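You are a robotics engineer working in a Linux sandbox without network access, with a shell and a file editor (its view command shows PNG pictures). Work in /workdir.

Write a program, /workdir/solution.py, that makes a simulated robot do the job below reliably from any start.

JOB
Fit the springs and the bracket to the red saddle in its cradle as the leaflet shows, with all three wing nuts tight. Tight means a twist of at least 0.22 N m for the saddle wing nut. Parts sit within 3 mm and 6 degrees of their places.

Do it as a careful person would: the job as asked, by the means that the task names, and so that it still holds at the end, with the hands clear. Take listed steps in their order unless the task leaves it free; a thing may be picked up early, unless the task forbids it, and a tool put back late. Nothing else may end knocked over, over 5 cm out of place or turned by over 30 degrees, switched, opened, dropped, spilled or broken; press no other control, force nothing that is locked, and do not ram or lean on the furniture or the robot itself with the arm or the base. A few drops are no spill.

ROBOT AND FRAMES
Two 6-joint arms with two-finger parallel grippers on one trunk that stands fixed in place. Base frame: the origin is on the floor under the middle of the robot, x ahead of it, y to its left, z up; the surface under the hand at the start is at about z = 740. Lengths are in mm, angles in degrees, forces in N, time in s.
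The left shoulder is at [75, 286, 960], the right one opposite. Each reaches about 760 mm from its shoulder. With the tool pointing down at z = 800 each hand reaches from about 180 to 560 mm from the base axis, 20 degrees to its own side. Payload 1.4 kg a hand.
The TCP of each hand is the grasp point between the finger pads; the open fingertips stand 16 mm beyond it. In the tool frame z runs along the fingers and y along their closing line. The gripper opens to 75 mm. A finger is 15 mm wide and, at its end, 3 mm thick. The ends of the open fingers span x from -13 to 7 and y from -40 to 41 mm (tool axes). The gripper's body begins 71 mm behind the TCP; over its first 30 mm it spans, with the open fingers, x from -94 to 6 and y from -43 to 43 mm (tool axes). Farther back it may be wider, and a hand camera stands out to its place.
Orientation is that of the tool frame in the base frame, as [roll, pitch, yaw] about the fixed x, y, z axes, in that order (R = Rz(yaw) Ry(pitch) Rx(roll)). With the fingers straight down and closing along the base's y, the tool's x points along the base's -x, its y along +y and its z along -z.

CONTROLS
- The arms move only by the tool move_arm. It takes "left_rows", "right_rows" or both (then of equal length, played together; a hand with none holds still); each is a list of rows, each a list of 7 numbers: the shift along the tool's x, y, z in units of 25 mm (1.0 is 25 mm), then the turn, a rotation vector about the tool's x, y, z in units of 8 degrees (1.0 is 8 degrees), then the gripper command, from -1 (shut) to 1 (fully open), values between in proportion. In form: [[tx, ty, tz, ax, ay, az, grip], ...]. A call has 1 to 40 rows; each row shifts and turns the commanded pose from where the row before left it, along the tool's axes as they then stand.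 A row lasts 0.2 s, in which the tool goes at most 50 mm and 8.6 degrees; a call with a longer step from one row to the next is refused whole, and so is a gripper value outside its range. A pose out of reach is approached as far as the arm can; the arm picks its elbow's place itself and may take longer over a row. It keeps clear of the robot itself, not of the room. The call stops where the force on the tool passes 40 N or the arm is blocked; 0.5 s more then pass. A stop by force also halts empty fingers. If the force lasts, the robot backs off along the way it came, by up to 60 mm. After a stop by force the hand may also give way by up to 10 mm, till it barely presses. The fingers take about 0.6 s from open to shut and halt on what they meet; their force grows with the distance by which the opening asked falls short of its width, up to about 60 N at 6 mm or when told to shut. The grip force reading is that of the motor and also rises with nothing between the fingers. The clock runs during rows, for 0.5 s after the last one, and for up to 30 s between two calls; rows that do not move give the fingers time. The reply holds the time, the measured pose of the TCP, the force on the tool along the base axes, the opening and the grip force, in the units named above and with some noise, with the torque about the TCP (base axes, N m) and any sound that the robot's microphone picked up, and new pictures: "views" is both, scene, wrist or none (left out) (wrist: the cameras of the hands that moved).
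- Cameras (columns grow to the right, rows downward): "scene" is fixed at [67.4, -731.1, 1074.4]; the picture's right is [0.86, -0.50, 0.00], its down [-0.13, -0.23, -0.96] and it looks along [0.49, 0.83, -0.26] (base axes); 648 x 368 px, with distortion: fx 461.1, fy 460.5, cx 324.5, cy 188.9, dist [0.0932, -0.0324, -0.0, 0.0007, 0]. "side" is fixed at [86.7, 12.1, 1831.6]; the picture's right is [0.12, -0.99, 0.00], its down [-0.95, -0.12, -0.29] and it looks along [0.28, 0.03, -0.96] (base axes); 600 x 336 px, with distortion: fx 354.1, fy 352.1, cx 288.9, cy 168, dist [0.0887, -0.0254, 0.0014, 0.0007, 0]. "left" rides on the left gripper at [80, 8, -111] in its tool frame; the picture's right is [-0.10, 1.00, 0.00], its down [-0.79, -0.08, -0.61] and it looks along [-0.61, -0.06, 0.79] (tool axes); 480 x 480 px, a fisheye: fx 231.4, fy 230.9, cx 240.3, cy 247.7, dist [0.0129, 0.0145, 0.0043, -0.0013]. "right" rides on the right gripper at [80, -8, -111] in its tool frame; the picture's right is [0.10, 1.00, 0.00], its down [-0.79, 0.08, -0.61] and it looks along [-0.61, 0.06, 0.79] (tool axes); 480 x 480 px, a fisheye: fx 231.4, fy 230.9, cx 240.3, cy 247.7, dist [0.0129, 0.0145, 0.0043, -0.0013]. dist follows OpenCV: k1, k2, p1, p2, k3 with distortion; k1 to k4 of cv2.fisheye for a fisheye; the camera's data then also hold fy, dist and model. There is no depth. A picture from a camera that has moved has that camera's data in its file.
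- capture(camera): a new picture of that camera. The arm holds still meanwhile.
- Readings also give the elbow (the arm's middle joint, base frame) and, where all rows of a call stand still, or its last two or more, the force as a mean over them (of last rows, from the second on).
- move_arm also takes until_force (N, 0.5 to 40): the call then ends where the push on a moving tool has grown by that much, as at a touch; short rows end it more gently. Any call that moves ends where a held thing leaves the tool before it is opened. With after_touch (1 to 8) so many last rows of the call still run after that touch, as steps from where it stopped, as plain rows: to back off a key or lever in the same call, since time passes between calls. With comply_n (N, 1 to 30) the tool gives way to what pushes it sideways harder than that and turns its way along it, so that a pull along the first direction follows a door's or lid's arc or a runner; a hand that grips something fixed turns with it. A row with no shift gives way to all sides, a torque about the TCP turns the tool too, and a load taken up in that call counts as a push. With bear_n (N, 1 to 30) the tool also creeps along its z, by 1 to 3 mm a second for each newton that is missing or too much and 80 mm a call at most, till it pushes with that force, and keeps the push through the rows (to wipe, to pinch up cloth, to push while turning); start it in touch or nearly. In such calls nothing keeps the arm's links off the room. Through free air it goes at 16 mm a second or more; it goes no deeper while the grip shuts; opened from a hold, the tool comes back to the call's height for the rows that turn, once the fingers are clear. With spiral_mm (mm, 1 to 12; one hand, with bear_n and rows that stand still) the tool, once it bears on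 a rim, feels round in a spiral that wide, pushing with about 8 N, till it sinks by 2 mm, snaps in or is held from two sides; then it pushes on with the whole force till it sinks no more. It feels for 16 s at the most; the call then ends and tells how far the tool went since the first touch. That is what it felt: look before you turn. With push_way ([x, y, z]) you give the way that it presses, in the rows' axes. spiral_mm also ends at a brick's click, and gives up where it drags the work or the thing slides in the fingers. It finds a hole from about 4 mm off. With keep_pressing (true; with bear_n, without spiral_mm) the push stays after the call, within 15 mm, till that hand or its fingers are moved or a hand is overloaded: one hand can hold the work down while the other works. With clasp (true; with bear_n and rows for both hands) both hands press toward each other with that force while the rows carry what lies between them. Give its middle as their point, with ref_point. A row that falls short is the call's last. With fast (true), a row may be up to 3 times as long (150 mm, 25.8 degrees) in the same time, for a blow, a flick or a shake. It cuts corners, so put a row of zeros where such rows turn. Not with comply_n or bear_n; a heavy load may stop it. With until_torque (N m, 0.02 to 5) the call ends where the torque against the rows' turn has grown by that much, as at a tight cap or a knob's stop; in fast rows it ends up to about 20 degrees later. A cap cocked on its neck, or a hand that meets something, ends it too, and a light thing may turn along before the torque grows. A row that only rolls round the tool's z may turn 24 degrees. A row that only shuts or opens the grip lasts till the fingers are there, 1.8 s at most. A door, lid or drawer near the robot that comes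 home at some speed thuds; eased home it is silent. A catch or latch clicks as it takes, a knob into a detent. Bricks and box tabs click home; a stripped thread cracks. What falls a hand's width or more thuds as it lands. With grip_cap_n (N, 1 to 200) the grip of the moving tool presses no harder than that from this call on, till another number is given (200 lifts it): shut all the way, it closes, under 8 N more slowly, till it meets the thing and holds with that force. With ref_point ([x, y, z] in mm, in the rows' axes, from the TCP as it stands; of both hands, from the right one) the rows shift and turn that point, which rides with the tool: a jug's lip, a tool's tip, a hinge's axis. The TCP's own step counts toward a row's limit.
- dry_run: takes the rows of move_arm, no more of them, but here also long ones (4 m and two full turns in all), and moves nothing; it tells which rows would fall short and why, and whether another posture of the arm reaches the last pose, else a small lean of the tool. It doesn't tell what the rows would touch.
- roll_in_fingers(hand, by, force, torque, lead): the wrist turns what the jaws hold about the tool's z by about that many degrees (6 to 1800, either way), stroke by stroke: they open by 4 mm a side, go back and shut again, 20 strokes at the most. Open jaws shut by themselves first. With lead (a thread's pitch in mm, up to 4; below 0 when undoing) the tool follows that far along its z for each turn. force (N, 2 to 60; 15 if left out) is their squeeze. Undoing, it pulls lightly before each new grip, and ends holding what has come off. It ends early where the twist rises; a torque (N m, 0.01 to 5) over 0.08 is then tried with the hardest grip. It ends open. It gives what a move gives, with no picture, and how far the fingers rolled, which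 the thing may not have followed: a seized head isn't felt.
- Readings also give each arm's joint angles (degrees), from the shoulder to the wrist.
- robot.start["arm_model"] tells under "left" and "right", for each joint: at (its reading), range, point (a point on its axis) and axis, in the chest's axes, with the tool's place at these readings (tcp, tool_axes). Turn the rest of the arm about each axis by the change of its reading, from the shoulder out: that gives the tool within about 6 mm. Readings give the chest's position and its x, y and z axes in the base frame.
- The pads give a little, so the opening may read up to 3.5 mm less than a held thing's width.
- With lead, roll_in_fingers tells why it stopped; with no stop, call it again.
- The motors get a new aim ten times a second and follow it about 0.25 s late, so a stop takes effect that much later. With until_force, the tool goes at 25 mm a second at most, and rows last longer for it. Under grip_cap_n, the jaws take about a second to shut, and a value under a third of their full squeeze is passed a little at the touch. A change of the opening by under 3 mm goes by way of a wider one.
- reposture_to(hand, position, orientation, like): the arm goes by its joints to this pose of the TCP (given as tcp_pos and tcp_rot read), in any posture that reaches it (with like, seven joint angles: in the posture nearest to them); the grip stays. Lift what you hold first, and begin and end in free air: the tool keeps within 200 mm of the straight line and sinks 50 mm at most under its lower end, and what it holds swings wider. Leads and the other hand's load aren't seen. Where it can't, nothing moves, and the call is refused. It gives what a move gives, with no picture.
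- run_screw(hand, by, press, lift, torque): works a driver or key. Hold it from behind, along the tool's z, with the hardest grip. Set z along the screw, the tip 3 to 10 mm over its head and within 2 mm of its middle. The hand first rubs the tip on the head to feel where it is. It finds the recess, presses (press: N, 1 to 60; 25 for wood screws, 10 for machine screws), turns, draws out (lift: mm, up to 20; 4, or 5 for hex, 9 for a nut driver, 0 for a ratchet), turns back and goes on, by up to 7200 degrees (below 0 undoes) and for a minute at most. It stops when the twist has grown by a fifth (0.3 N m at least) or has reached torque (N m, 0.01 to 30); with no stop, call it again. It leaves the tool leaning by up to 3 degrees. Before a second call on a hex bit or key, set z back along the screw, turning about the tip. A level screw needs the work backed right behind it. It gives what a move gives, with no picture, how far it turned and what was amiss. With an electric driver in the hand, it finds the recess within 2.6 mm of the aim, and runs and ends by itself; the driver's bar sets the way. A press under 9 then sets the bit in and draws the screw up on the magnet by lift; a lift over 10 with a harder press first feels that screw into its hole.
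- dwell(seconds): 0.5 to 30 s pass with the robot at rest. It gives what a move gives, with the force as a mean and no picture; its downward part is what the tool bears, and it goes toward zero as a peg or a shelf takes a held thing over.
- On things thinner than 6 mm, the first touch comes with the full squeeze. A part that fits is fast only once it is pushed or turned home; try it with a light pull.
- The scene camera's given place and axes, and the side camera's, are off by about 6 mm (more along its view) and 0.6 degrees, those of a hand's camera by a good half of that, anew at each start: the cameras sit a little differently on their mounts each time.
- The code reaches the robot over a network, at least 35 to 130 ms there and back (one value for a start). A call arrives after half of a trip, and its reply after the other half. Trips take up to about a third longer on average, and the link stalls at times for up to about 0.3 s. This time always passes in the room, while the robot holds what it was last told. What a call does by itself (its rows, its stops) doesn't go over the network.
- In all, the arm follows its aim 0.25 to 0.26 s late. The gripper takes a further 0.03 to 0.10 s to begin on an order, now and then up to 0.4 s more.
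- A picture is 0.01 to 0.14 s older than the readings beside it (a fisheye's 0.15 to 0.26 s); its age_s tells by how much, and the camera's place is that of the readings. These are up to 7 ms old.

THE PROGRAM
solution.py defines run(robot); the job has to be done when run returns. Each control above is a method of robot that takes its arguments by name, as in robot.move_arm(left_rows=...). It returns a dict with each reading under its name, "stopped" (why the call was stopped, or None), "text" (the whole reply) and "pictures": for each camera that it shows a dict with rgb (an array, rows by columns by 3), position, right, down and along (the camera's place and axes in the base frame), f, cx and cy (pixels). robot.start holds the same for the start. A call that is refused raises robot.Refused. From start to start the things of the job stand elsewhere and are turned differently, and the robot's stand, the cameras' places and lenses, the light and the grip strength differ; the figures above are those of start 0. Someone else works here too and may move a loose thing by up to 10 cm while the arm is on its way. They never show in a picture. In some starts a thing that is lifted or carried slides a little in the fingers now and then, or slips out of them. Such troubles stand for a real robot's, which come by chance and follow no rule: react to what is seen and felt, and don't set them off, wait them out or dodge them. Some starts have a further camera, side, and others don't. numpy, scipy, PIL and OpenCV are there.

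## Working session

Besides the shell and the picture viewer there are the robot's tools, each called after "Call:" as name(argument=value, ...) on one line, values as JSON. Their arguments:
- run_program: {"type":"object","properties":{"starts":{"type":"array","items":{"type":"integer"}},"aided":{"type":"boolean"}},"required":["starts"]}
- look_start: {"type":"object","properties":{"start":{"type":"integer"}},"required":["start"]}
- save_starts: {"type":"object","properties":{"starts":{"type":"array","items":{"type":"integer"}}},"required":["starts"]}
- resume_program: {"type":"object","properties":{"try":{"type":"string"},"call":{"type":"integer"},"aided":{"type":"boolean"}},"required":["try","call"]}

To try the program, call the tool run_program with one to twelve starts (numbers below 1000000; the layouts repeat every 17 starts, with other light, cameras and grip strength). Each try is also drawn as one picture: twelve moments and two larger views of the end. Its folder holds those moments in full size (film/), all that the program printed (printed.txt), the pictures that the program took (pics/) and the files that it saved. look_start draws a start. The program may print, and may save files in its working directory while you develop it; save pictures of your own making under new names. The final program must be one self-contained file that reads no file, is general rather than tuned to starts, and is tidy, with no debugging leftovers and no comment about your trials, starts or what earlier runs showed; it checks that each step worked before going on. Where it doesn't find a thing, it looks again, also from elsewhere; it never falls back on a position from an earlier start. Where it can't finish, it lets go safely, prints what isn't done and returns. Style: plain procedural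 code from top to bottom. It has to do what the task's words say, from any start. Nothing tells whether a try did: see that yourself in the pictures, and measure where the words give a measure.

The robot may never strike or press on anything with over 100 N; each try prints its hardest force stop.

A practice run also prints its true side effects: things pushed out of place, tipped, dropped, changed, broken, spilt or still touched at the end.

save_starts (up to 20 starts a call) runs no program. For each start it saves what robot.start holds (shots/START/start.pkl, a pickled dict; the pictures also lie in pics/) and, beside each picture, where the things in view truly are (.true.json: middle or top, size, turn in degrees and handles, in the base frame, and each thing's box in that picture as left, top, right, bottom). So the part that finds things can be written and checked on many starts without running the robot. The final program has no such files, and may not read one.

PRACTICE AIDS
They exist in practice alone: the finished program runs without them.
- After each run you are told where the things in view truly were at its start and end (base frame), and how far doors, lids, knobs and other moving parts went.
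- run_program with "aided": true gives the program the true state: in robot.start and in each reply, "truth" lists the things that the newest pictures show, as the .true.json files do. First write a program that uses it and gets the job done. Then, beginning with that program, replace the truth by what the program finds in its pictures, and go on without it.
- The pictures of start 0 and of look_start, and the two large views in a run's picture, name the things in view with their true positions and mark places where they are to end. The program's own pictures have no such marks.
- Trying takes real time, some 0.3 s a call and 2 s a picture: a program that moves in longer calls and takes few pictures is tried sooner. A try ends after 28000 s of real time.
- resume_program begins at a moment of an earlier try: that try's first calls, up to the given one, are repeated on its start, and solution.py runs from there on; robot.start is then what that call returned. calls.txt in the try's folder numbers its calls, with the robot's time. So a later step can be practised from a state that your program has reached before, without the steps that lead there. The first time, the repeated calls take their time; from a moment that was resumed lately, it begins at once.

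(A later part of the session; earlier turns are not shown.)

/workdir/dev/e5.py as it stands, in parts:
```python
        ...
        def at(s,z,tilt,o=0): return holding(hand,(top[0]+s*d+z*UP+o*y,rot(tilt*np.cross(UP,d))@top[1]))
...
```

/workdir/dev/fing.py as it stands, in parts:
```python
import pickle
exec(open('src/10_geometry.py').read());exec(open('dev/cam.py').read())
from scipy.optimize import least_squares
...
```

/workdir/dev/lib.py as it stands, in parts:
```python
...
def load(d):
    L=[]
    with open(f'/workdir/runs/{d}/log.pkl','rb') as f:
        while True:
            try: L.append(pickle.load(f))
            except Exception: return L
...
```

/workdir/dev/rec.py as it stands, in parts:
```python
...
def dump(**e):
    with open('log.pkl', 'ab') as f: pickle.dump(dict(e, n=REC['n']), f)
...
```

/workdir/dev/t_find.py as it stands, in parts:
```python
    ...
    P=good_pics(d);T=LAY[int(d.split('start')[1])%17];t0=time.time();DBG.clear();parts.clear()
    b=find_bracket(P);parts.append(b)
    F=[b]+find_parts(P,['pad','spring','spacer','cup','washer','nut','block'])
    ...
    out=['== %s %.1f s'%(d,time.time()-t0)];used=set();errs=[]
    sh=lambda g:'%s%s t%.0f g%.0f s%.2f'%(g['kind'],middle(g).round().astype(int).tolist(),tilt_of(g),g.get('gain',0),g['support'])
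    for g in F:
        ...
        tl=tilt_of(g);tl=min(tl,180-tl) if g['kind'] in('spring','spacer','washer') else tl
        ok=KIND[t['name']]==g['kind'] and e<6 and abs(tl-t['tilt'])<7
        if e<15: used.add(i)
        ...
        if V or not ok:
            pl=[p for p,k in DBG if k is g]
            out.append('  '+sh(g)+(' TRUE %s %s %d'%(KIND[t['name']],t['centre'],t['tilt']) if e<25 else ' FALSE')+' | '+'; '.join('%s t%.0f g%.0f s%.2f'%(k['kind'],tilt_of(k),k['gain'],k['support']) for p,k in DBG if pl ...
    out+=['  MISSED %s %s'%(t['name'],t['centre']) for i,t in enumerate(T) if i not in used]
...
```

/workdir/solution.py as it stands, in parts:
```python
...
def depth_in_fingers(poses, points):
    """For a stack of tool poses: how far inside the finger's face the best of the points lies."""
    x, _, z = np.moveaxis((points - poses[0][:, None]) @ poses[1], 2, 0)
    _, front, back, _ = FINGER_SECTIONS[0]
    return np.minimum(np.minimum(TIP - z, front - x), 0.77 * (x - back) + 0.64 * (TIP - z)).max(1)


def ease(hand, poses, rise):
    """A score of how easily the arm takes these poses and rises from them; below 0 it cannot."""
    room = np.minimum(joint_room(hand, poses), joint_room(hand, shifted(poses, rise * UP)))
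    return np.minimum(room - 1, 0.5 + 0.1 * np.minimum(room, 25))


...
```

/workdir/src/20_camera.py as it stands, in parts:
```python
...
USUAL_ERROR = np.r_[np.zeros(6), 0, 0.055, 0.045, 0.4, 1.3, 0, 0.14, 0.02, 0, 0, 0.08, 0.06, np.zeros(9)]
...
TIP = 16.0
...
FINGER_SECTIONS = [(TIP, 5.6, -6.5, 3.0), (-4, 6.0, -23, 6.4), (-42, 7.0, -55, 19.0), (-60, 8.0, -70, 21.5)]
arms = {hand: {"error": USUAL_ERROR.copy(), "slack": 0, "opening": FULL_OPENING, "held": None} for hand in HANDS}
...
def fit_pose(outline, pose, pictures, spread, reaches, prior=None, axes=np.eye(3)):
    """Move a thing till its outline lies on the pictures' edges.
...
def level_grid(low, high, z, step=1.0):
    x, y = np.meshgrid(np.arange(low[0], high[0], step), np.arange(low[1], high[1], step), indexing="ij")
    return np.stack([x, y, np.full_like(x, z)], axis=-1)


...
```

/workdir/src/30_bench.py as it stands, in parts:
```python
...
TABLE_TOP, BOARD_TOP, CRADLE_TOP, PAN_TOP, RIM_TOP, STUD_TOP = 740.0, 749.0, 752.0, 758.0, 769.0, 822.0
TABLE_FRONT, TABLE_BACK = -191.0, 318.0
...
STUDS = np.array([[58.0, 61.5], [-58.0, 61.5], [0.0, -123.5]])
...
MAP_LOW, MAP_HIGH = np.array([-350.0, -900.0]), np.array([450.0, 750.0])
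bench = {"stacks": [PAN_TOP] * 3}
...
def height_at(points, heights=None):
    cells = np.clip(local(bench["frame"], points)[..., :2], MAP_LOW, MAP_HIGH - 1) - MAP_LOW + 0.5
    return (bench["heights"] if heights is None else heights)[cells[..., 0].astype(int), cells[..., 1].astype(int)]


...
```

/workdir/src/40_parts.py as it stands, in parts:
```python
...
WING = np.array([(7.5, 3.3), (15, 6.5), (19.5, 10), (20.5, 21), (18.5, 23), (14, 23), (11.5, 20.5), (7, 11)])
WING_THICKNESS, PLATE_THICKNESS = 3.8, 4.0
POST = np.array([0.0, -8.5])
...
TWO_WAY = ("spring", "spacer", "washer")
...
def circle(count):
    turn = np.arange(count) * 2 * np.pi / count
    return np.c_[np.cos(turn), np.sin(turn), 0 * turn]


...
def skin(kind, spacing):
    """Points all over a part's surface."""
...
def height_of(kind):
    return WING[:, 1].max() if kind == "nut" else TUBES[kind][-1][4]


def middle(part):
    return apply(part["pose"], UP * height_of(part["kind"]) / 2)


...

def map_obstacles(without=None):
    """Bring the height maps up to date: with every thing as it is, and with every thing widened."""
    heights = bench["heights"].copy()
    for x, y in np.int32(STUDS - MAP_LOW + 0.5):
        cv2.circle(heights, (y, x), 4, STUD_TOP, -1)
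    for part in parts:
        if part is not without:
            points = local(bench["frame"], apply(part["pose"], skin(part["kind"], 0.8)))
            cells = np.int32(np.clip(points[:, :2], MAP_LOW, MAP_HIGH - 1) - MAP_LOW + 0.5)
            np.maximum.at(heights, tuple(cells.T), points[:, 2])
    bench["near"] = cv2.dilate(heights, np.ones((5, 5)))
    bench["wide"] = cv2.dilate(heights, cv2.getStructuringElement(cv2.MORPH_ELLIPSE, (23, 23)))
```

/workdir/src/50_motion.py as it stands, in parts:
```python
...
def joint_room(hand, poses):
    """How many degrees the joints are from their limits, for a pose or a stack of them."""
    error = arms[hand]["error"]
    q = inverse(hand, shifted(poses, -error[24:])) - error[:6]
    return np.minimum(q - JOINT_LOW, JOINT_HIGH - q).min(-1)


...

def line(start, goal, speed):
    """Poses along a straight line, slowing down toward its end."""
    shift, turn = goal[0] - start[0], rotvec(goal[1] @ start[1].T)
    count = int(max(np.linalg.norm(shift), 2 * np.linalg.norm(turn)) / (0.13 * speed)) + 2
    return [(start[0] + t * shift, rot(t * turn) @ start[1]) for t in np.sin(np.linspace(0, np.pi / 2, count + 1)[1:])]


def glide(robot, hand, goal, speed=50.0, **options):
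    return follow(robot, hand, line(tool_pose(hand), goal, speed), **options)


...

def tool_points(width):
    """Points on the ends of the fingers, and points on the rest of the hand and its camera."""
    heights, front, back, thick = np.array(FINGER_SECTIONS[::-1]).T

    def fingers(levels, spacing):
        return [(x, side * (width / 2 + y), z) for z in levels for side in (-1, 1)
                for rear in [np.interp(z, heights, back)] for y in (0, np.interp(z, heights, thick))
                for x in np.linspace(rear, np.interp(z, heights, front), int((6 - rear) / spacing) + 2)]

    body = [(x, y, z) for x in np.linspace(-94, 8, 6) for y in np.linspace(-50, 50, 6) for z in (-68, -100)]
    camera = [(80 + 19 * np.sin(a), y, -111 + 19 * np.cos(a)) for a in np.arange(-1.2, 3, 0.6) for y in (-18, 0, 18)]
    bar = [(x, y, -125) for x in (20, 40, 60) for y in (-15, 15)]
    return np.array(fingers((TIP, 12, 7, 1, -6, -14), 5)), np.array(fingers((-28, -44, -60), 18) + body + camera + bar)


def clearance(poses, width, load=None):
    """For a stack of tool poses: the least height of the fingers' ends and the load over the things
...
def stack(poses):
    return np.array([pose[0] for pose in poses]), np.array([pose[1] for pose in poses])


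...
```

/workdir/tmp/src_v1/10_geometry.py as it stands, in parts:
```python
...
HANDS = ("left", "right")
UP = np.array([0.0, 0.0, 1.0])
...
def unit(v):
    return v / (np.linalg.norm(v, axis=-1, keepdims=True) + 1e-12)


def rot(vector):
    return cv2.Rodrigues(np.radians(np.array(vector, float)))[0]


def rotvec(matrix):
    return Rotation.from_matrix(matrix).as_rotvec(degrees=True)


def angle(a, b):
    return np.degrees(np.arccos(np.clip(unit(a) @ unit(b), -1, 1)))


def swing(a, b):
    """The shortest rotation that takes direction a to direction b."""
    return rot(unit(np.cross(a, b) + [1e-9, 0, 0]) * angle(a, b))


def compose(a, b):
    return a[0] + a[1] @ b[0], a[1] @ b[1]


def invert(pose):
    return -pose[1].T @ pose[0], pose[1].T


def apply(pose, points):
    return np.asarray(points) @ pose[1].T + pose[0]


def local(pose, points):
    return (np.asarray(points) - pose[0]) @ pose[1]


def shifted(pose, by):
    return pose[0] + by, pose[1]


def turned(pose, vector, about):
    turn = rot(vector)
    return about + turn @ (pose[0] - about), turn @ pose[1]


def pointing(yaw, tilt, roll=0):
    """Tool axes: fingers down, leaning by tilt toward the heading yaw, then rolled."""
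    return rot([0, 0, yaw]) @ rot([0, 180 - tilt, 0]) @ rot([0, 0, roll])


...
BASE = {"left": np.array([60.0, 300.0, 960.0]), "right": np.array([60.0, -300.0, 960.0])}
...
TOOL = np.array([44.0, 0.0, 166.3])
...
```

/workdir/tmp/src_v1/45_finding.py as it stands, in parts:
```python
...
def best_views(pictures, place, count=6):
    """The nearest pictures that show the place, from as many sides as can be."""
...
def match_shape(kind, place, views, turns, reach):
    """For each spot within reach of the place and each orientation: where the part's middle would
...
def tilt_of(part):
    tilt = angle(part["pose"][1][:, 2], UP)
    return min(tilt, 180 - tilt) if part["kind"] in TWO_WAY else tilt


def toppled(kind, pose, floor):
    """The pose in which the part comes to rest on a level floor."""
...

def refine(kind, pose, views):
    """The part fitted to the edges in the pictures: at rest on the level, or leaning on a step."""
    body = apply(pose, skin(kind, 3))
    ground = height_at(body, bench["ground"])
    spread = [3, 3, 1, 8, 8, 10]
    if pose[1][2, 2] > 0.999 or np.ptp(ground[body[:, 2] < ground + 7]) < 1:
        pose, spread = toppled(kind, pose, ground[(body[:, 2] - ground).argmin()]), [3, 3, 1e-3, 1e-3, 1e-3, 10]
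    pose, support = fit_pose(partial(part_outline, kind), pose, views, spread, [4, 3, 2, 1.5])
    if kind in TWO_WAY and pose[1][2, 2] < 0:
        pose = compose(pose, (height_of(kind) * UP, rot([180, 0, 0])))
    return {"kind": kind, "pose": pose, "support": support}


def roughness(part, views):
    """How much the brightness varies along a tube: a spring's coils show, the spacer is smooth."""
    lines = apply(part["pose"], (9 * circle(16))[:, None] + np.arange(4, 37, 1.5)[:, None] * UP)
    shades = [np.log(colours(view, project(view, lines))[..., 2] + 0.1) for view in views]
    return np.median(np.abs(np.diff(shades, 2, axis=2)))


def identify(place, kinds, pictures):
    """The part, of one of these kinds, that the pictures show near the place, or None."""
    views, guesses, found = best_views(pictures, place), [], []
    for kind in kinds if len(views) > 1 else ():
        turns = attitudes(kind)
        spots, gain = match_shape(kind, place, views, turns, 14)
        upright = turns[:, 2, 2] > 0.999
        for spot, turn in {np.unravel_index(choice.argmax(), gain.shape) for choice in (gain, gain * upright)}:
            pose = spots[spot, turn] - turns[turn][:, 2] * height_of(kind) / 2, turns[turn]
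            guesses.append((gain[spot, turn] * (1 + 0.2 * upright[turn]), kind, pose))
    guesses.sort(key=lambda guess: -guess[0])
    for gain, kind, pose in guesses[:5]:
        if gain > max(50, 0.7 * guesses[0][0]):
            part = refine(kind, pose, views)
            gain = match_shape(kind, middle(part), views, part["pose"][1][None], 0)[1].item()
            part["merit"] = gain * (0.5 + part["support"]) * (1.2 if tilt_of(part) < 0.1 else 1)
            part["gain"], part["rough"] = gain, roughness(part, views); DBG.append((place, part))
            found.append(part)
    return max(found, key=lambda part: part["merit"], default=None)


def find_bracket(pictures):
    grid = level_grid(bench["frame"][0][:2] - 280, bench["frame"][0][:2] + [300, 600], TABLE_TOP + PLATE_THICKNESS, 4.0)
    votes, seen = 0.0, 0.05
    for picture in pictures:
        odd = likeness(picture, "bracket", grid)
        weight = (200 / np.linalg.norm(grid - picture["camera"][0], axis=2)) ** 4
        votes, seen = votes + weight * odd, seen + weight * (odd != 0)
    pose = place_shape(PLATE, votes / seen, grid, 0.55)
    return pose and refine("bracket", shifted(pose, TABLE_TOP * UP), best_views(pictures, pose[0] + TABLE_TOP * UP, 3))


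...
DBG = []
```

```bash
cd /workdir
cat > tmp/t.py <<'E'
import sys;sys.path.insert(0,'dev')
from lib import *
C=[]
for d in sorted(glob.glob('runs/007*')+glob.glob('runs/011*')):
    c=[e for e in load(d[5:]) if e['kind']=='cal']
    if c: C.append(dict(c[0],run=d[5:]))
pickle.dump(C,open('tmp/cals.pkl','wb'))
print('right dx',np.array([c['error']['right'][24] for c in C]).round(0));print('j4',np.array([c['error']['right'][3] for c in C]).round(1))
print('left dx',np.array([c['error']['left'][24] for c in C]).round(0))
print('dz',np.array([c['error']['right'][26] for c in C]).round(0))
h='right';arms[h]['error']=USUAL_ERROR.copy()
for w,zt in ((40,0),(40,15),(40,30),(0,10)):
  out=[]
  for roll in (0,15,30,45,60,75,90,110):
    best=(0,)
    for sg in (-1,1):
      for yaw in range(-20,21,5):
        for tilt in np.arange(40,90,1.):
            R=pointing(yaw,tilt,sg*roll);ends,rest=tool_points(w);z=740+zt-(ends@R[2]).min()
            if z+(rest@R[2]).min()<743: break
            r=np.arange(640,800.);P=np.c_[60+r,0*r-300,0*r+z];ok=joint_room(h,(P,np.tile(R,(len(r),1,1))))>1
            if ok.any(): best=max(best,(int(r[ok].max()+(R@[0,0,TIP])[0]),int(tilt),sg*roll,yaw,int(np.degrees(np.arcsin(abs(R[2,1]))))))
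    out.append(best)
  print(w,zt,out)
E
python tmp/t.py
```

```text
right dx [ -0.  29.  -0.   5.   8.   0. -13.  15. -13.  -3.  16. -11.  -0.   5.   8. -14.  14.]
j4 [-0.1  5.  -0.   1.3  1.7 -0.5 -3.3  2.9 -2.4 -1.1  3.7 -2.9 -0.1  1.4  1.7 -3.4  3.4]
left dx [  8.  -9.  10. -11.  15.  10.   3.   1.  11.  13.   7. -12.   8. -10.  -5.   3.  12.]
dz [ 1.  7.  3.  2.  1.  3.  6.  4.  3.  4.  0.  4.  1.  0.  1.  6. -0.]
40 0 [(706, 51, 0, 0, 0), (710, 52, 15, 0, 11), (727, 56, 30, -10, 24), (744, 61, 45, -10, 38), (763, 69, 60, -15, 53), (767, 70, 75, -15, 65), (769, 70, 90, -15, 70), (751, 54, 110, -10, 49)]
40 15 [(725, 57, 0, 0, 0), (729, 58, 15, 0, 12), (743, 62, 30, -5, 26), (758, 67, 45, -10, 40), (772, 76, 60, -10, 57), (775, 81, 75, -15, 72), (775, 78, 90, -15, 78), (768, 63, 110, -10, 56)]
40 30 [(740, 62, 0, 0, 0), (746, 64, 15, -5, 13), (757, 68, 30, -5, 27), (771, 74, 45, -10, 42), (778, 84, 60, -10, 59), (778, 84, 75, -15, 73), (778, 81, 90, -15, 81), (779, 76, 110, -10, 65)]
0 10 [(719, 55, 0, 0, 0), (717, 54, 15, -5, 12), (727, 56, 30, -10, 24), (741, 60, 45, -10, 37), (758, 66, 60, -15, 52), (760, 65, 75, -15, 61), (761, 64, 90, -10, 63), (747, 52, 110, -10, 47)]
```

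```bash
cd /workdir; cat > src/60_plan.py <<'E'
# ---------------------------------------------------------------- planning grips and placings
# A hold is a part's pose in the frame of the tool.

# The band of each part that the fingers take, as (radius, z from, z to).
BANDS = {"pad": (16, 0, 7), "spring": (14, 18, 40), "spacer": (13, 21, 43), "cup": (15.5, 7, 10),
         "bracket": (11.2, 46, 74), "washer": (11, 0, 2), "nut": (8.5, 1, 11)}
# The height of each part's underside when it is fitted, and the tilt from which it falls back upright.
SEATS = {"pad": 758, "spring": 765, "spacer": 765, "cup": 798, "bracket": 808, "washer": 812, "nut": 814}
STEADY = {"pad": 40, "spring": 12, "spacer": 12, "cup": 20, "bracket": 4, "washer": 50, "nut": 26}
TILTS = np.arange(-55, 76, 2.5)
HOVER = 30.0
NOSE = 2
NUT_START = 70


def stud_top(stud):
    return apply(bench["saddle"], [*STUDS[stud], STUD_TOP])


def reach_to(hand, places):
    return np.linalg.norm((places - BASE[hand])[..., :2], axis=-1)


def nearest_hand(place):
    return min(HANDS, key=lambda hand: reach_to(hand, place))


def pinches(kind, closing):
    """The ways to pinch a part along about this line of its own frame: the line that the part
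    offers, half its width there, and points midway between the places that the fingers meet."""
    radius, low, high = BANDS[kind]
    across, height = unit(closing * [1, 1, 0]), height_of(kind)
    band, wing = (np.outer(np.linspace(*span, 5), UP) for span in ((low, high), (13, 22)))
    found = [(across, radius, band)] if kind != "nut" or abs(across[0]) < 0.2 else []
    if kind in ("spring", "spacer"):
        found.append((UP, height / 2, (radius - 2) * circle(8) + height / 2 * UP))
    if kind == "nut":
        found += [(np.eye(3)[0], WING[:, 0].max(), wing)]
        found += [(np.eye(3)[1], WING_THICKNESS / 2, wing[-1:] + [x, 0, 0]) for x in (-16, 16)]
    return [(line * np.sign(line @ closing), half, points) for line, half, points in found if abs(line @ closing) > 0.91]


def depth_in_fingers(poses, points):
    """For a stack of tool poses: how far inside the finger's face the best of the points lies."""
    x, _, z = np.moveaxis((points - poses[0][:, None]) @ poses[1], 2, 0)
    _, front, back, _ = FINGER_SECTIONS[0]
    return np.minimum(np.minimum(TIP - z, front - x), 0.77 * (x - back) + 0.64 * (TIP - z)).max(1)


def ease(hand, poses, rise):
    """A score of how easily the arm takes these poses and rises from them; below 0 it cannot."""
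    room = np.minimum(joint_room(hand, poses), joint_room(hand, shifted(poses, rise * UP)))
    return np.minimum(room - 1, 0.5 + 0.1 * np.minimum(room, 25))


def fingers_at(place, yaw, tilts):
    """A stack of tool poses with the fingers closing level and their lowest point at the place."""
    axes = rot(yaw * UP) @ np.array([pointing(0, tilt) for tilt in tilts])
    tips = np.c_[5.6 * np.clip(tilts / 40, -1.15, 1), 0 * tilts, 0 * tilts + TIP]
    return place - (axes @ tips[..., None])[..., 0], axes


def grips(part, hand):
    """The ways to take the part, best first, and of those that give the same hold only the best."""
    kind, pose, found = part["kind"], part["pose"], {}
    for yaw in np.arange(0, 360, 5.0) + np.degrees(np.arctan2(pose[1][1, 0], pose[1][0, 0])):
        ahead, closing, _ = rot(yaw * UP).T
        for number, (line, half, points) in enumerate(pinches(kind, closing @ pose[1])):
            line, points = pose[1] @ line, apply(pose, points)
            centre, skew = points.mean(0), angle(line, closing)
            opening = 2 * half + 14 + 0.4 * skew
            aligned = turned(pose, rotvec(swing(line, closing)), centre)
            shallow = points[:, 2].max() - centre[2] - 5
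            for way, offset in enumerate((-9 * UP, shallow * UP, 3 * ahead - 9 * UP, -3 * ahead - 9 * UP)):
                poses = fingers_at(centre + offset, yaw, TILTS)
                if joint_room(hand, poses).max() < 0:
                    continue
                ends, rest = clearance(poses, opening)
                lift = np.maximum(np.where(ends < 2, -ends, 0), 4 - rest)
                poses = shifted(poses, np.outer(lift, UP))
                depth = np.minimum(*(depth_in_fingers(poses, points + side * half * line) for side in (-1, 1)))
                easy = ease(hand, poses, HOVER + 5)
                score = (np.minimum(depth, 5.5) + easy + 0.1 * np.minimum(rest + lift, 20)
                         - 0.04 * np.abs(TILTS - 5) - 0.2 * skew - 0.5 * (way > 0))
                for i in np.flatnonzero((depth > 1.2) & (easy > 0)):
                    tool = poses[0][i], poses[1][i]
                    hold = compose(invert(tool), aligned)
                    key = (*np.round(hold[0] / 3), *np.round(hold[1][:, 0 if kind == "bracket" else 2] * 30), half, i)
                    if key not in found or score[i] > found[key]["score"]:
                        found[key] = {"hand": hand, "tool": tool, "hold": hold, "opening": opening, "width": 2 * half,
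                                      "touch": ends[i] + lift[i] < 0.1, "score": score[i]}
    return sorted(found.values(), key=lambda grip: -grip["score"])


def threading(kind, hold):
    """How a held part is tipped to catch a stud: its hole, its low side and the angle, in its own frame."""
    if kind == "bracket":
        return np.r_[STUDS[NOSE] - POST, 0], np.array([0.0, -1, 0]), 10.0
    toward_wrist = local(hold, -TOOL) + 8 * hold[1][0]
    low = unit(np.cross(UP, hold[1][1]))
    return np.zeros(3), low * np.sign(low @ toward_wrist), 17.0 * (kind in ("pad", "cup", "washer"))


def tipped(pose, hole, low, by):
    return turned(pose, by * pose[1] @ np.cross(UP, low), apply(pose, hole))


def fitting(hand, kind, hold, opening, stud):
    """The score of the best way to fit a part that is held so, and the part's pose on the stud's top."""
    if kind == "bracket":
        tops = stack([compose(bench["saddle"], (np.r_[POST, STUD_TOP], np.eye(3)))])
    else:
        tops = stack([(stud_top(stud), rot(yaw * UP)) for yaw in range(0, 360, 10)])
    top = np.zeros(3), np.eye(3)
    moves = [top, tipped(top, *threading(kind, hold)), shifted(top, (max(SEATS[kind], 765) - STUD_TOP) * UP)]
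    if kind == "nut":
        moves = [(top[0], rot(-share * NUT_START * UP)) for share in (0, 0.5, 1)]
    score = np.inf
    for move in moves:
        tool = compose(move, invert(hold))
        poses = tops[0] + tops[1] @ tool[0], tops[1] @ tool[1]
        easy, (ends, rest) = ease(hand, poses, 22), clearance(poses, opening)
        score = np.minimum(score, np.where((easy > 0) & (ends > -3) & (rest > 3), easy + 0.1 * np.minimum(rest, 20), -np.inf))
        if score.max() < 0:
            break
    best = score.argmax()
    return score[best] - 0.08 * angle(hold[1][:, 2], [-0.1, 0, -1]), (tops[0][best], tops[1][best])


def free_spots(kind, hands):
    """(score, place) of some level, open places on the bench that are handy for one of these hands."""
    grid = apply(bench["frame"], level_grid([TABLE_FRONT - 10, -500], [TABLE_BACK, 440], 0, 4.0))
    grid[..., 2] = height_at(grid, bench["near"])
    size, room = 125 if kind == "bracket" else 22, np.full(grid.shape[:2], -np.inf)
    for level in (TABLE_TOP, BOARD_TOP):
        flat, clear = (4 * cv2.distanceTransform(np.uint8(np.abs(grid[..., 2] - level) < step), cv2.DIST_L2, 5)
                       for step in (1, 13))
        room = np.where(flat > size, 0.1 * np.minimum(flat - size, 14) + 0.05 * np.minimum(clear, 70), room)
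    spots = []
    for hand in hands:
        score = room - np.maximum(np.abs(reach_to(hand, grid) - 400) - 70, 0) / 25
        for _ in range(4):
            best = np.unravel_index(score.argmax(), score.shape)
            if np.isfinite(score[best]):
                spots.append((room[best] - max(abs(reach_to(hands[0], grid[best]) - 400) - 70, 0) / 25, grid[best]))
                score[np.linalg.norm(grid - grid[best], axis=2) < 45] = -np.inf
    return spots


def releases(kind, hold, opening):
    """(score, tilt of the tool, height of the part's middle) of the best ways to set a held part down."""
    ups = np.array([pointing(0, tilt)[2] for tilt in TILTS])
    centre = apply(hold, height_of(kind) / 2 * UP)
    body, ends, rest = (((centre - points) @ ups.T).max(0) for points in (apply(hold, skin(kind, 5)), *tool_points(opening)))
    height = np.max([body, ends - 1, rest + 4], axis=0)
    tilt = angle(ups, hold[1][:, 2])
    tilt = np.minimum(tilt, 180 - tilt) if kind in TWO_WAY else tilt
    score = -np.where(tilt < STEADY[kind], 5 * tilt / STEADY[kind], 12 + 0.1 * tilt + 0.5 * body) - 0.7 * (height - body)
    score[height - body > 9] = -np.inf
    return [(score[i], TILTS[i], height[i]) for i in np.argsort(-score)[:2] if np.isfinite(score[i])]


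def setting_down(hand, kind, hold, opening, release, spots):
    """The score of the best of the spots for this release, and the tool's pose there."""
    score, tilt, height = release
    axes = np.tile([pointing(yaw, tilt) for yaw in range(0, 360, 15)], (len(spots), 1, 1))
    merit, places = (np.repeat(values, 24, axis=0) for values in zip(*spots))
    poses = places + height * UP - axes @ apply(hold, height_of(kind) / 2 * UP), axes
    easy, (ends, rest) = ease(hand, poses, HOVER + 15), clearance(poses, opening)
    if kind == "bracket":
        merit = merit - angle(axes @ hold[1][:, 0], bench["saddle"][1][:, 0]) / 20
    merit = np.where((easy > 0) & (ends > -2) & (rest > 3), merit + easy + 0.1 * np.minimum(rest, 20), -np.inf)
    return score + merit.max(), (poses[0][merit.argmax()], axes[merit.argmax()])


def staging(kind, ways, stud):
    """Of these grips, the best for standing the part up within easy reach: (score, grip, tool's pose)."""
    spots = {hand: free_spots(kind, (nearest_hand(stud_top(stud)), hand)) for hand in {grip["hand"] for grip in ways}}
    pairs = [(grip, release) for grip in ways if spots[grip["hand"]]
             for release in releases(kind, grip["hold"], grip["opening"])]
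    best = -np.inf, None, None
    for grip, release in sorted(pairs, key=lambda pair: -pair[0]["score"] - pair[1][0])[:150]:
        if grip["score"] + release[0] + 9 > best[0]:
            score, pose = setting_down(grip["hand"], kind, grip["hold"], grip["opening"], release, spots[grip["hand"]])
            best = max(best, (score + grip["score"], grip, pose), key=lambda plan: plan[0])
    return best


def stands_level(part):
    feet = apply(part["pose"], min(BANDS[part["kind"]][0], 13) * circle(12))
    return tilt_of(part) < 1 and np.abs(height_at(feet) - feet[:, 2]).max() < 2


def plan_for(part, stud):
    """(score, grip, whether the part can go straight on the stud); no grip if the fingers can't take it."""
    kind = part["kind"]
    map_obstacles(part["pose"][0])
    ways = sorted((grip for hand in HANDS for grip in grips(part, hand)), key=lambda grip: -grip["score"])
    score, grip, _ = staging(kind, ways, stud)
    best = score - (50 if part.get("staged") else 8.5), grip, False
    map_obstacles(stud_top(stud))
    for grip in ways if stands_level(part) else ():
        if grip["score"] + 5 > best[0] and grip["width"] == 2 * BANDS[kind][0]:
            score = grip["score"] + fitting(grip["hand"], kind, grip["hold"], grip["opening"], stud)[0]
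            best = max(best, (score, grip, True), key=lambda plan: plan[0])
    map_obstacles()
    return best


E
python - <<'E'
s=open('src/40_parts.py').read()
a=s.index('def map_obstacles')
s=s[:a]+'''def map_obstacles(without=(np.inf, np.inf), wary=False):
    """Bring the height maps up to date: with every thing as it is, and with every thing widened.
    What stands at the place without is left out; wary allows for parts that are not known."""
    heights = bench["heights"].copy()
    spared = local(bench["frame"], np.nan_to_num([*without[:2], 0], posinf=1e6))[:2]
    for stud in STUDS[np.linalg.norm(STUDS - spared, axis=1) > 8]:
        cv2.circle(heights, np.int32(stud - MAP_LOW + 0.5)[::-1].tolist(), 4, STUD_TOP, -1)
    for part in parts:
        if np.linalg.norm(local(bench["frame"], part["pose"][0])[:2] - spared) > 8:
            points = local(bench["frame"], apply(part["pose"], skin(part["kind"], 0.8)))
            cells = np.int32(np.clip(points[:, :2], MAP_LOW, MAP_HIGH - 1) - MAP_LOW + 0.5)
            np.maximum.at(heights, tuple(cells.T), np.float32(points[:, 2]))
    if wary:
        y = np.arange(MAP_LOW[1], MAP_HIGH[1])
        heights = np.maximum(heights, np.float32(TABLE_TOP + np.where((y < -430) | (y > 170), 75, 53)))
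    bench["near"] = cv2.dilate(heights, np.ones((5, 5)))
    bench["wide"] = cv2.dilate(heights, cv2.getStructuringElement(cv2.MORPH_ELLIPSE, (23, 23)))


'''
s=s.replace('without=(np.inf, np.inf)','without=(0, 0)').replace('np.nan_to_num([*without[:2], 0], posinf=1e6)','[*without[:2], 0]')
open('src/40_parts.py','w').write(s)
s=open('src/50_motion.py').read()
s=s.replace('def tool_points(width):','@cache\ndef tool_points(width):').replace('def line(','def straight(').replace('line(tool_pose','straight(tool_pose')
open('src/50_motion.py','w').write(s)
s=open('src/10_geometry.py').read()
s=s.replace('def pointing(','@cache\ndef pointing(')
open('src/10_geometry.py','w').write(s)
s=open('src/60_plan.py').read()
s=s.replace('opening = 2 * half + 14 + 0.4 * skew','opening = round(2 * half + 14 + 0.4 * skew)').replace('for number, (line, half, points) in enumerate(pinches(kind, closing @ pose[1])):','for line, half, points in pinches(kind, closing @ pose[1]):')
open('src/60_plan.py','w').write(s)
s=open('src/45_finding.py').read()
a=s.index('def refine');b=s.index('def roughness')
s=s[:a]+'''def refine(kind, pose, views, floor=None):
    """The part fitted to the edges in the pictures: at rest on a level floor, or else leaning on a step."""
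    spread = [3, 3, 1.5, 10, 10, 10]
    if floor:
        pose, spread = toppled(kind, pose, floor), [3, 3, 1e-3, 1e-3, 1e-3, 10]
    pose, support = fit_pose(partial(part_outline, kind), pose, views, spread, [5, 4, 3, 2, 1.5])
    if kind in TWO_WAY and pose[1][2, 2] < 0:
        pose = compose(pose, (height_of(kind) * UP, rot([180, 0, 0])))
    return {"kind": kind, "pose": pose, "support": support}


def likely_area(part, views):
    return match_shape(part["kind"], middle(part), views, part["pose"][1][None], 0)[1].item()


def prior(part):
    """How likely a part is to lie like this: it has to rest on the bench, and most stand upright."""
    body = apply(part["pose"], skin(part["kind"], 3))
    gaps = body[:, 2] - height_at(body)
    feet = np.float32(body[gaps < 2.5, :2])
    if len(feet) < 3 or cv2.pointPolygonTest(cv2.convexHull(feet), middle(part)[:2], True) < -2:
        return 0.7
    return np.interp(tilt_of(part), [0.1, 1, 125, 150], [1.2, 1, 1, 0.8]) * (0.6 if part["kind"] == "block" else 1)


'''+s[b:]
a=s.index('    for gain, kind, pose in guesses[:5]');b=s.index('def find_bracket')
s=s[:a]+'''    for gain, kind, pose in guesses[:5]:
        if gain > max(50, 0.7 * guesses[0][0]):
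            body = apply(pose, skin(kind, 3))
            ground = height_at(body, bench["ground"])
            floors = [ground[(body[:, 2] - ground).argmin()]]
            if np.ptp(height_at(body[body[:, 2] < ground + 12, None] + 2 * circle(4))) > 1:
                floors.append(None)
            found += [refine(kind, pose, views, floor) for floor in floors]
    for part in found:
        part["area"] = likely_area(part, views)
        part["merit"] = part["area"] * (0.3 + part["support"]) * prior(part)
        DBG.append((place, part))
    best = max(found, key=lambda part: part["merit"], default=None)
    if best is None or best["support"] < 0.17 or best["area"] < 30:
        return None
    return dict(best, rough=roughness(best, views))


'''+s[b:]
s=s.replace('guesses.append((gain[spot, turn] * (1 + 0.2 * upright[turn]), kind, pose))','guesses.append((gain[spot, turn] * (0.7 if kind == "block" else 1 + 0.2 * upright[turn]), kind, pose))')
s=s.replace('''    return pose and refine("bracket", shifted(pose, TABLE_TOP * UP), best_views(pictures, pose[0] + TABLE_TOP * UP, 3))''','''    if pose is None:
        return None
    part = refine("bracket", pose, best_views(pictures, pose[0] + TABLE_TOP * UP, 3), TABLE_TOP)
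    return dict(part, merit=part["support"]) if part["support"] > 0.25 else None''')
open('src/45_finding.py','w').write(s)
E
sed -i "s/g.get('gain',0)/g.get('area',0)/; s/k\['gain'\]/k['area']/; s/b=find_bracket(P);parts.append(b)/b=find_bracket(P);parts.extend([b] if b else [])/; s/F=\[b\]+/F=parts+/; s/pl=\[p for p,k in DBG if k is g\]/pl=[p for p,k in DBG if isinstance(k,dict) and k['pose'] is g['pose']]/; s/ok=KIND\[t\['name'\]\]==g\['kind'\]/ok=KIND[t['name']][:2]==g['kind'][:2]/" dev/t_find.py
export OMP_NUM_THREADS=1 OPENBLAS_NUM_THREADS=1; (python dev/t_find.py 0 > tmp/f0.txt 2>&1 & python dev/t_find.py 1 > tmp/f1.txt 2>&1; wait); cat tmp/f0.txt tmp/f1.txt | cut -c1-230
```

```text
== 006_start17 14.6 s spr:0.037 spr:0.059 spa:0.009 min support 0.33
  spacer[446, -340, 761] t0 g743 s0.34 TRUE block [445.0, -335.0, 776.0] 0 | spacer t0 g743 s0.34; spring t0 g705 s0.34; spacer t0 g638 s0.33; spring t0 g545 s0.34; block t0 g1014 s0.29
== 006_start24 12.7 s spr:0.042 spr:0.057 spa:0.005  bl:0.016 min support 0.37
  pad[636, -151, 746] t0 g335 s0.38 TRUE pad [642.0, -152.0, 746.0] 0 | pad t0 g335 s0.38
  spacer[675, -22, 761] t0 g674 s0.55 TRUE spacer [682.0, -22.0, 762.0] 0 | spacer t0 g674 s0.55; spring t0 g615 s0.53
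  spacer[392, -287, 762] t0 g416 s0.35 TRUE block [395.0, -285.0, 776.0] 0 | spacer t0 g416 s0.35; spacer t0 g342 s0.28; block t0 g642 s0.25; spring t0 g334 s0.32
  spacer[577, 463, 762] t35 g160 s0.27 FALSE | 
== 004_start22 12.2 s spr:0.071 spr:0.129 spa:0.006 min support 0.48
  spacer[442, -339, 762] t0 g645 s0.36 TRUE block [445.0, -335.0, 776.0] 0 | spacer t0 g645 s0.36; spring t0 g595 s0.34; spacer t0 g590 s0.31; spring t0 g508 s0.30; block t0 g862 s0.29
  spacer[537, 5, 762] t65 g588 s0.44 TRUE spring [535.0, 3.0, 762.0] 57 | spacer t90 g573 s0.39; spacer t65 g588 s0.44; spacer t0 g459 s0.41; spacer t5 g458 s0.44; spring t90 g297 s0.40; spring t43 g468 s0.39
  nut[691, -162, 751] t0 g111 s0.60 TRUE nut [697.0, -158.0, 751.0] 0 | nut t0 g111 s0.60
  spacer[465, -362, 762] t0 g141 s0.20 FALSE | 
  MISSED pedal block [445.0, -335.0, 776.0]
== 007_start35 12.9 s spa:0.004 spr:0.113 spr:0.089  bl:0.013 min support 0.45
  spacer[496, -387, 761] t0 g441 s0.46 TRUE block [495.0, -385.0, 776.0] 0 | spacer t0 g441 s0.46; spacer t0 g373 s0.43; spring t0 g396 s0.44; spring t0 g266 s0.39
== 007_start37 12.7 s spr:0.033 spa:0.009 spr:0.068 min support 0.33
  spacer[290, -238, 761] t0 g303 s0.41 TRUE spring [288.0, -241.0, 754.0] 90 | spacer t90 g408 s0.32; spacer t0 g303 s0.41; spring t90 g359 s0.41; spring t63 g357 s0.35
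  spacer[444, -340, 762] t0 g622 s0.42 TRUE block [445.0, -335.0, 776.0] 0 | spacer t0 g622 s0.42; spring t0 g569 s0.39; spacer t0 g553 s0.36; spring t0 g413 s0.37; block t0 g836 s0.33
  nut[377, 0, 747] t119 g319 s0.39 TRUE nut [378.0, 1.0, 749.0] 85 | nut t119 g319 s0.39; spacer t90 g371 s0.28; spacer t88 g365 s0.28; spacer t0 g250 s0.24; spacer t2 g253 s0.25; nut t0 g211 s0.30
  nut[279, -249, 747] t118 g108 s0.44 TRUE spring [288.0, -241.0, 754.0] 90 | spacer t90 g124 s0.25; spacer t50 g117 s0.36; spring t90 g100 s0.32; spring t47 g95 s0.42; nut t118 g108 s0.44; nut t136 g105 s0.45
== 007_start40 10.9 s spr:0.086  bl:0.011 spr:0.026 spa:0.007 min support 0.31
  spacer[446, -338, 762] t0 g639 s0.38 TRUE block [445.0, -335.0, 776.0] 0 | spacer t0 g639 s0.38; spring t0 g595 s0.35; spacer t0 g563 s0.33; spring t0 g472 s0.32; block t0 g871 s0.26
== 007_start43 11.6 s spr:0.059 spa:0.008 spr:0.044 min support 0.45
  spacer[446, -392, 762] t0 g469 s0.37 TRUE block [445.0, -385.0, 776.0] 0 | spacer t0 g469 s0.37; spacer t0 g394 s0.37; spring t0 g391 s0.34; block t0 g642 s0.29; spring t0 g236 s0.37
  MISSED pedal block [445.0, -385.0, 776.0]
== 007_start47 11.5 s spr:0.101 spa:0.009 spr:0.056 min support 0.44
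  spacer[496, -389, 761] t0 g504 s0.42 TRUE block [495.0, -385.0, 776.0] 0 | spacer t0 g504 s0.42; spacer t0 g402 s0.37; spring t0 g397 s0.42
  MISSED pedal block [495.0, -385.0, 776.0]
== 007_start49 14.6 s spr:0.073  bl:0.011 spr:0.035 spa:0.006 min support 0.34
  bracket[531, 515, 777] t0 g0 s0.46 TRUE bracket [516.0, 515.0, 777.0] 0 | 
  cup[699, -95, 745] t0 g244 s0.36 TRUE cup [710.0, -94.0, 745.0] 0 | cup t0 g244 s0.36; cup t180 g267 s0.42
  spacer[445, -338, 762] t0 g614 s0.31 TRUE block [445.0, -335.0, 776.0] 0 | spacer t0 g614 s0.31; spring t0 g542 s0.31; spacer t0 g508 s0.29; spring t0 g394 s0.28; block t0 g784 s0.26
  pad[728, -230, 746] t0 g239 s0.32 TRUE pad [739.0, -234.0, 746.0] 0 | pad t0 g239 s0.32
== 006_start18 17.2 s spa:0.005 spr:0.084 spr:0.124 min support 0.45
  spacer[497, -392, 762] t0 g473 s0.35 TRUE block [495.0, -385.0, 776.0] 0 | spacer t0 g473 s0.35; spacer t0 g396 s0.37; spring t0 g407 s0.33; spring t0 g313 s0.38
  nut[359, -98, 755] t50 g120 s0.56 TRUE nut [360.0, -98.0, 755.0] 42 | nut t42 g103 s0.29; nut t50 g120 s0.56; nut t0 g90 s0.27; nut t12 g106 s0.32
  MISSED pedal block [495.0, -385.0, 776.0]
== 006_start27 14.2 s  bl:0.011 spr:0.100 spr:0.068 spa:0.007 min support 0.42
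  spacer[344, -285, 762] t0 g629 s0.30 TRUE block [345.0, -285.0, 776.0] 0 | spacer t0 g629 s0.30; spring t0 g608 s0.31; spacer t0 g541 s0.29; spring t0 g434 s0.29; block t0 g842 s0.28
  MISSED rubber pad [269.0, -220.0, 746.0]
== 004_start29 14.6 s  bl:0.010 spa:0.008 spr:0.014 spr:0.036 min support 0.45
  spacer[498, -487, 762] t0 g660 s0.26 TRUE block [495.0, -485.0, 776.0] 0 | spacer t0 g660 s0.26; spring t0 g627 s0.28; spacer t0 g585 s0.25; spring t0 g546 s0.28; block t0 g875 s0.21
  spacer[775, -321, 761] t0 g505 s0.38 TRUE spring [782.0, -323.0, 760.0] 0 | spacer t0 g505 s0.38; spring t0 g454 s0.44
  block[501, -488, 776] t0 g143 s0.27 TRUE block [495.0, -485.0, 776.0] 0 | block t0 g143 s0.27; spacer t0 g84 s0.21; spacer t0 g44 s0.18
== 007_start36 10.9 s spa:0.006 spr:0.032 spr:0.082 min support 0.41
  bracket[594, 417, 777] t0 g0 s0.55 TRUE bracket [578.0, 414.0, 777.0] 0 | 
  spring[497, -440, 760] t0 g650 s0.37 TRUE block [495.0, -435.0, 776.0] 0 | spacer t0 g669 s0.34; spring t0 g650 s0.37; block t0 g830 s0.38
  MISSED pedal block [495.0, -435.0, 776.0]
== 007_start38 10.2 s spr:0.061 spa:0.006 spr:0.053 min support 0.46
  spacer[442, -339, 761] t0 g651 s0.43 TRUE block [445.0, -335.0, 776.0] 0 | spacer t0 g651 s0.43; spring t0 g606 s0.41; spacer t0 g576 s0.38; spring t0 g416 s0.37; block t0 g813 s0.28
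  MISSED pedal block [445.0, -335.0, 776.0]
== 007_start42 11.5 s spa:0.005 spr:0.060 spr:0.041  bl:0.013 min support 0.49
  spacer[444, -339, 761] t0 g561 s0.41 TRUE block [445.0, -335.0, 776.0] 0 | spacer t0 g561 s0.41; spacer t0 g470 s0.36; spring t0 g457 s0.40; block t0 g736 s0.29; spring t0 g311 s0.36
== 007_start45 12.6 s spr:0.119 spa:0.006 spr:0.208 min support 0.46
  cup[698, -106, 745] t0 g305 s0.52 TRUE cup [705.0, -104.0, 745.0] 0 | cup t0 g305 s0.52
  spacer[443, -341, 762] t0 g600 s0.39 TRUE block [445.0, -335.0, 776.0] 0 | spacer t0 g600 s0.39; spring t0 g544 s0.35; spacer t0 g540 s0.36; block t0 g810 s0.32; spring t0 g344 s0.35
  spacer[557, 4, 758] t68 g466 s0.44 TRUE spring [555.0, 3.0, 762.0] 57 | spacer t90 g449 s0.40; spacer t68 g466 s0.44; spacer t0 g369 s0.41; spring t90 g357 s0.40; spring t66 g369 s0.43
  MISSED pedal block [445.0, -335.0, 776.0]
== 007_start48 12.4 s spr:0.033 spr:0.025  bl:0.009 spa:0.010 min support 0.39
  spacer[394, -288, 761] t0 g608 s0.33 TRUE block [395.0, -285.0, 776.0] 0 | spacer t0 g608 s0.33; spring t0 g551 s0.32; spacer t0 g516 s0.29; spring t0 g411 s0.30; block t0 g754 s0.23
  nut[411, 48, 754] t8 g183 s0.44 TRUE nut [414.0, 48.0, 753.0] 17 | nut t0 g152 s0.29; nut t8 g183 s0.44
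== 007_start50 11.2 s spr:0.041 spr:0.075 spa:0.006 min support 0.36
  bracket[453, 435, 777] t0 g0 s0.64 FALSE | 
  spacer[445, -390, 762] t0 g488 s0.28 TRUE block [445.0, -385.0, 776.0] 0 | spacer t0 g488 s0.28; spring t0 g441 s0.28; spacer t0 g438 s0.25; spring t0 g345 s0.22; block t0 g651 s0.25
  MISSED saddle bracket [388.0, 459.0, 777.0]
  MISSED pedal block [445.0, -385.0, 776.0]
```

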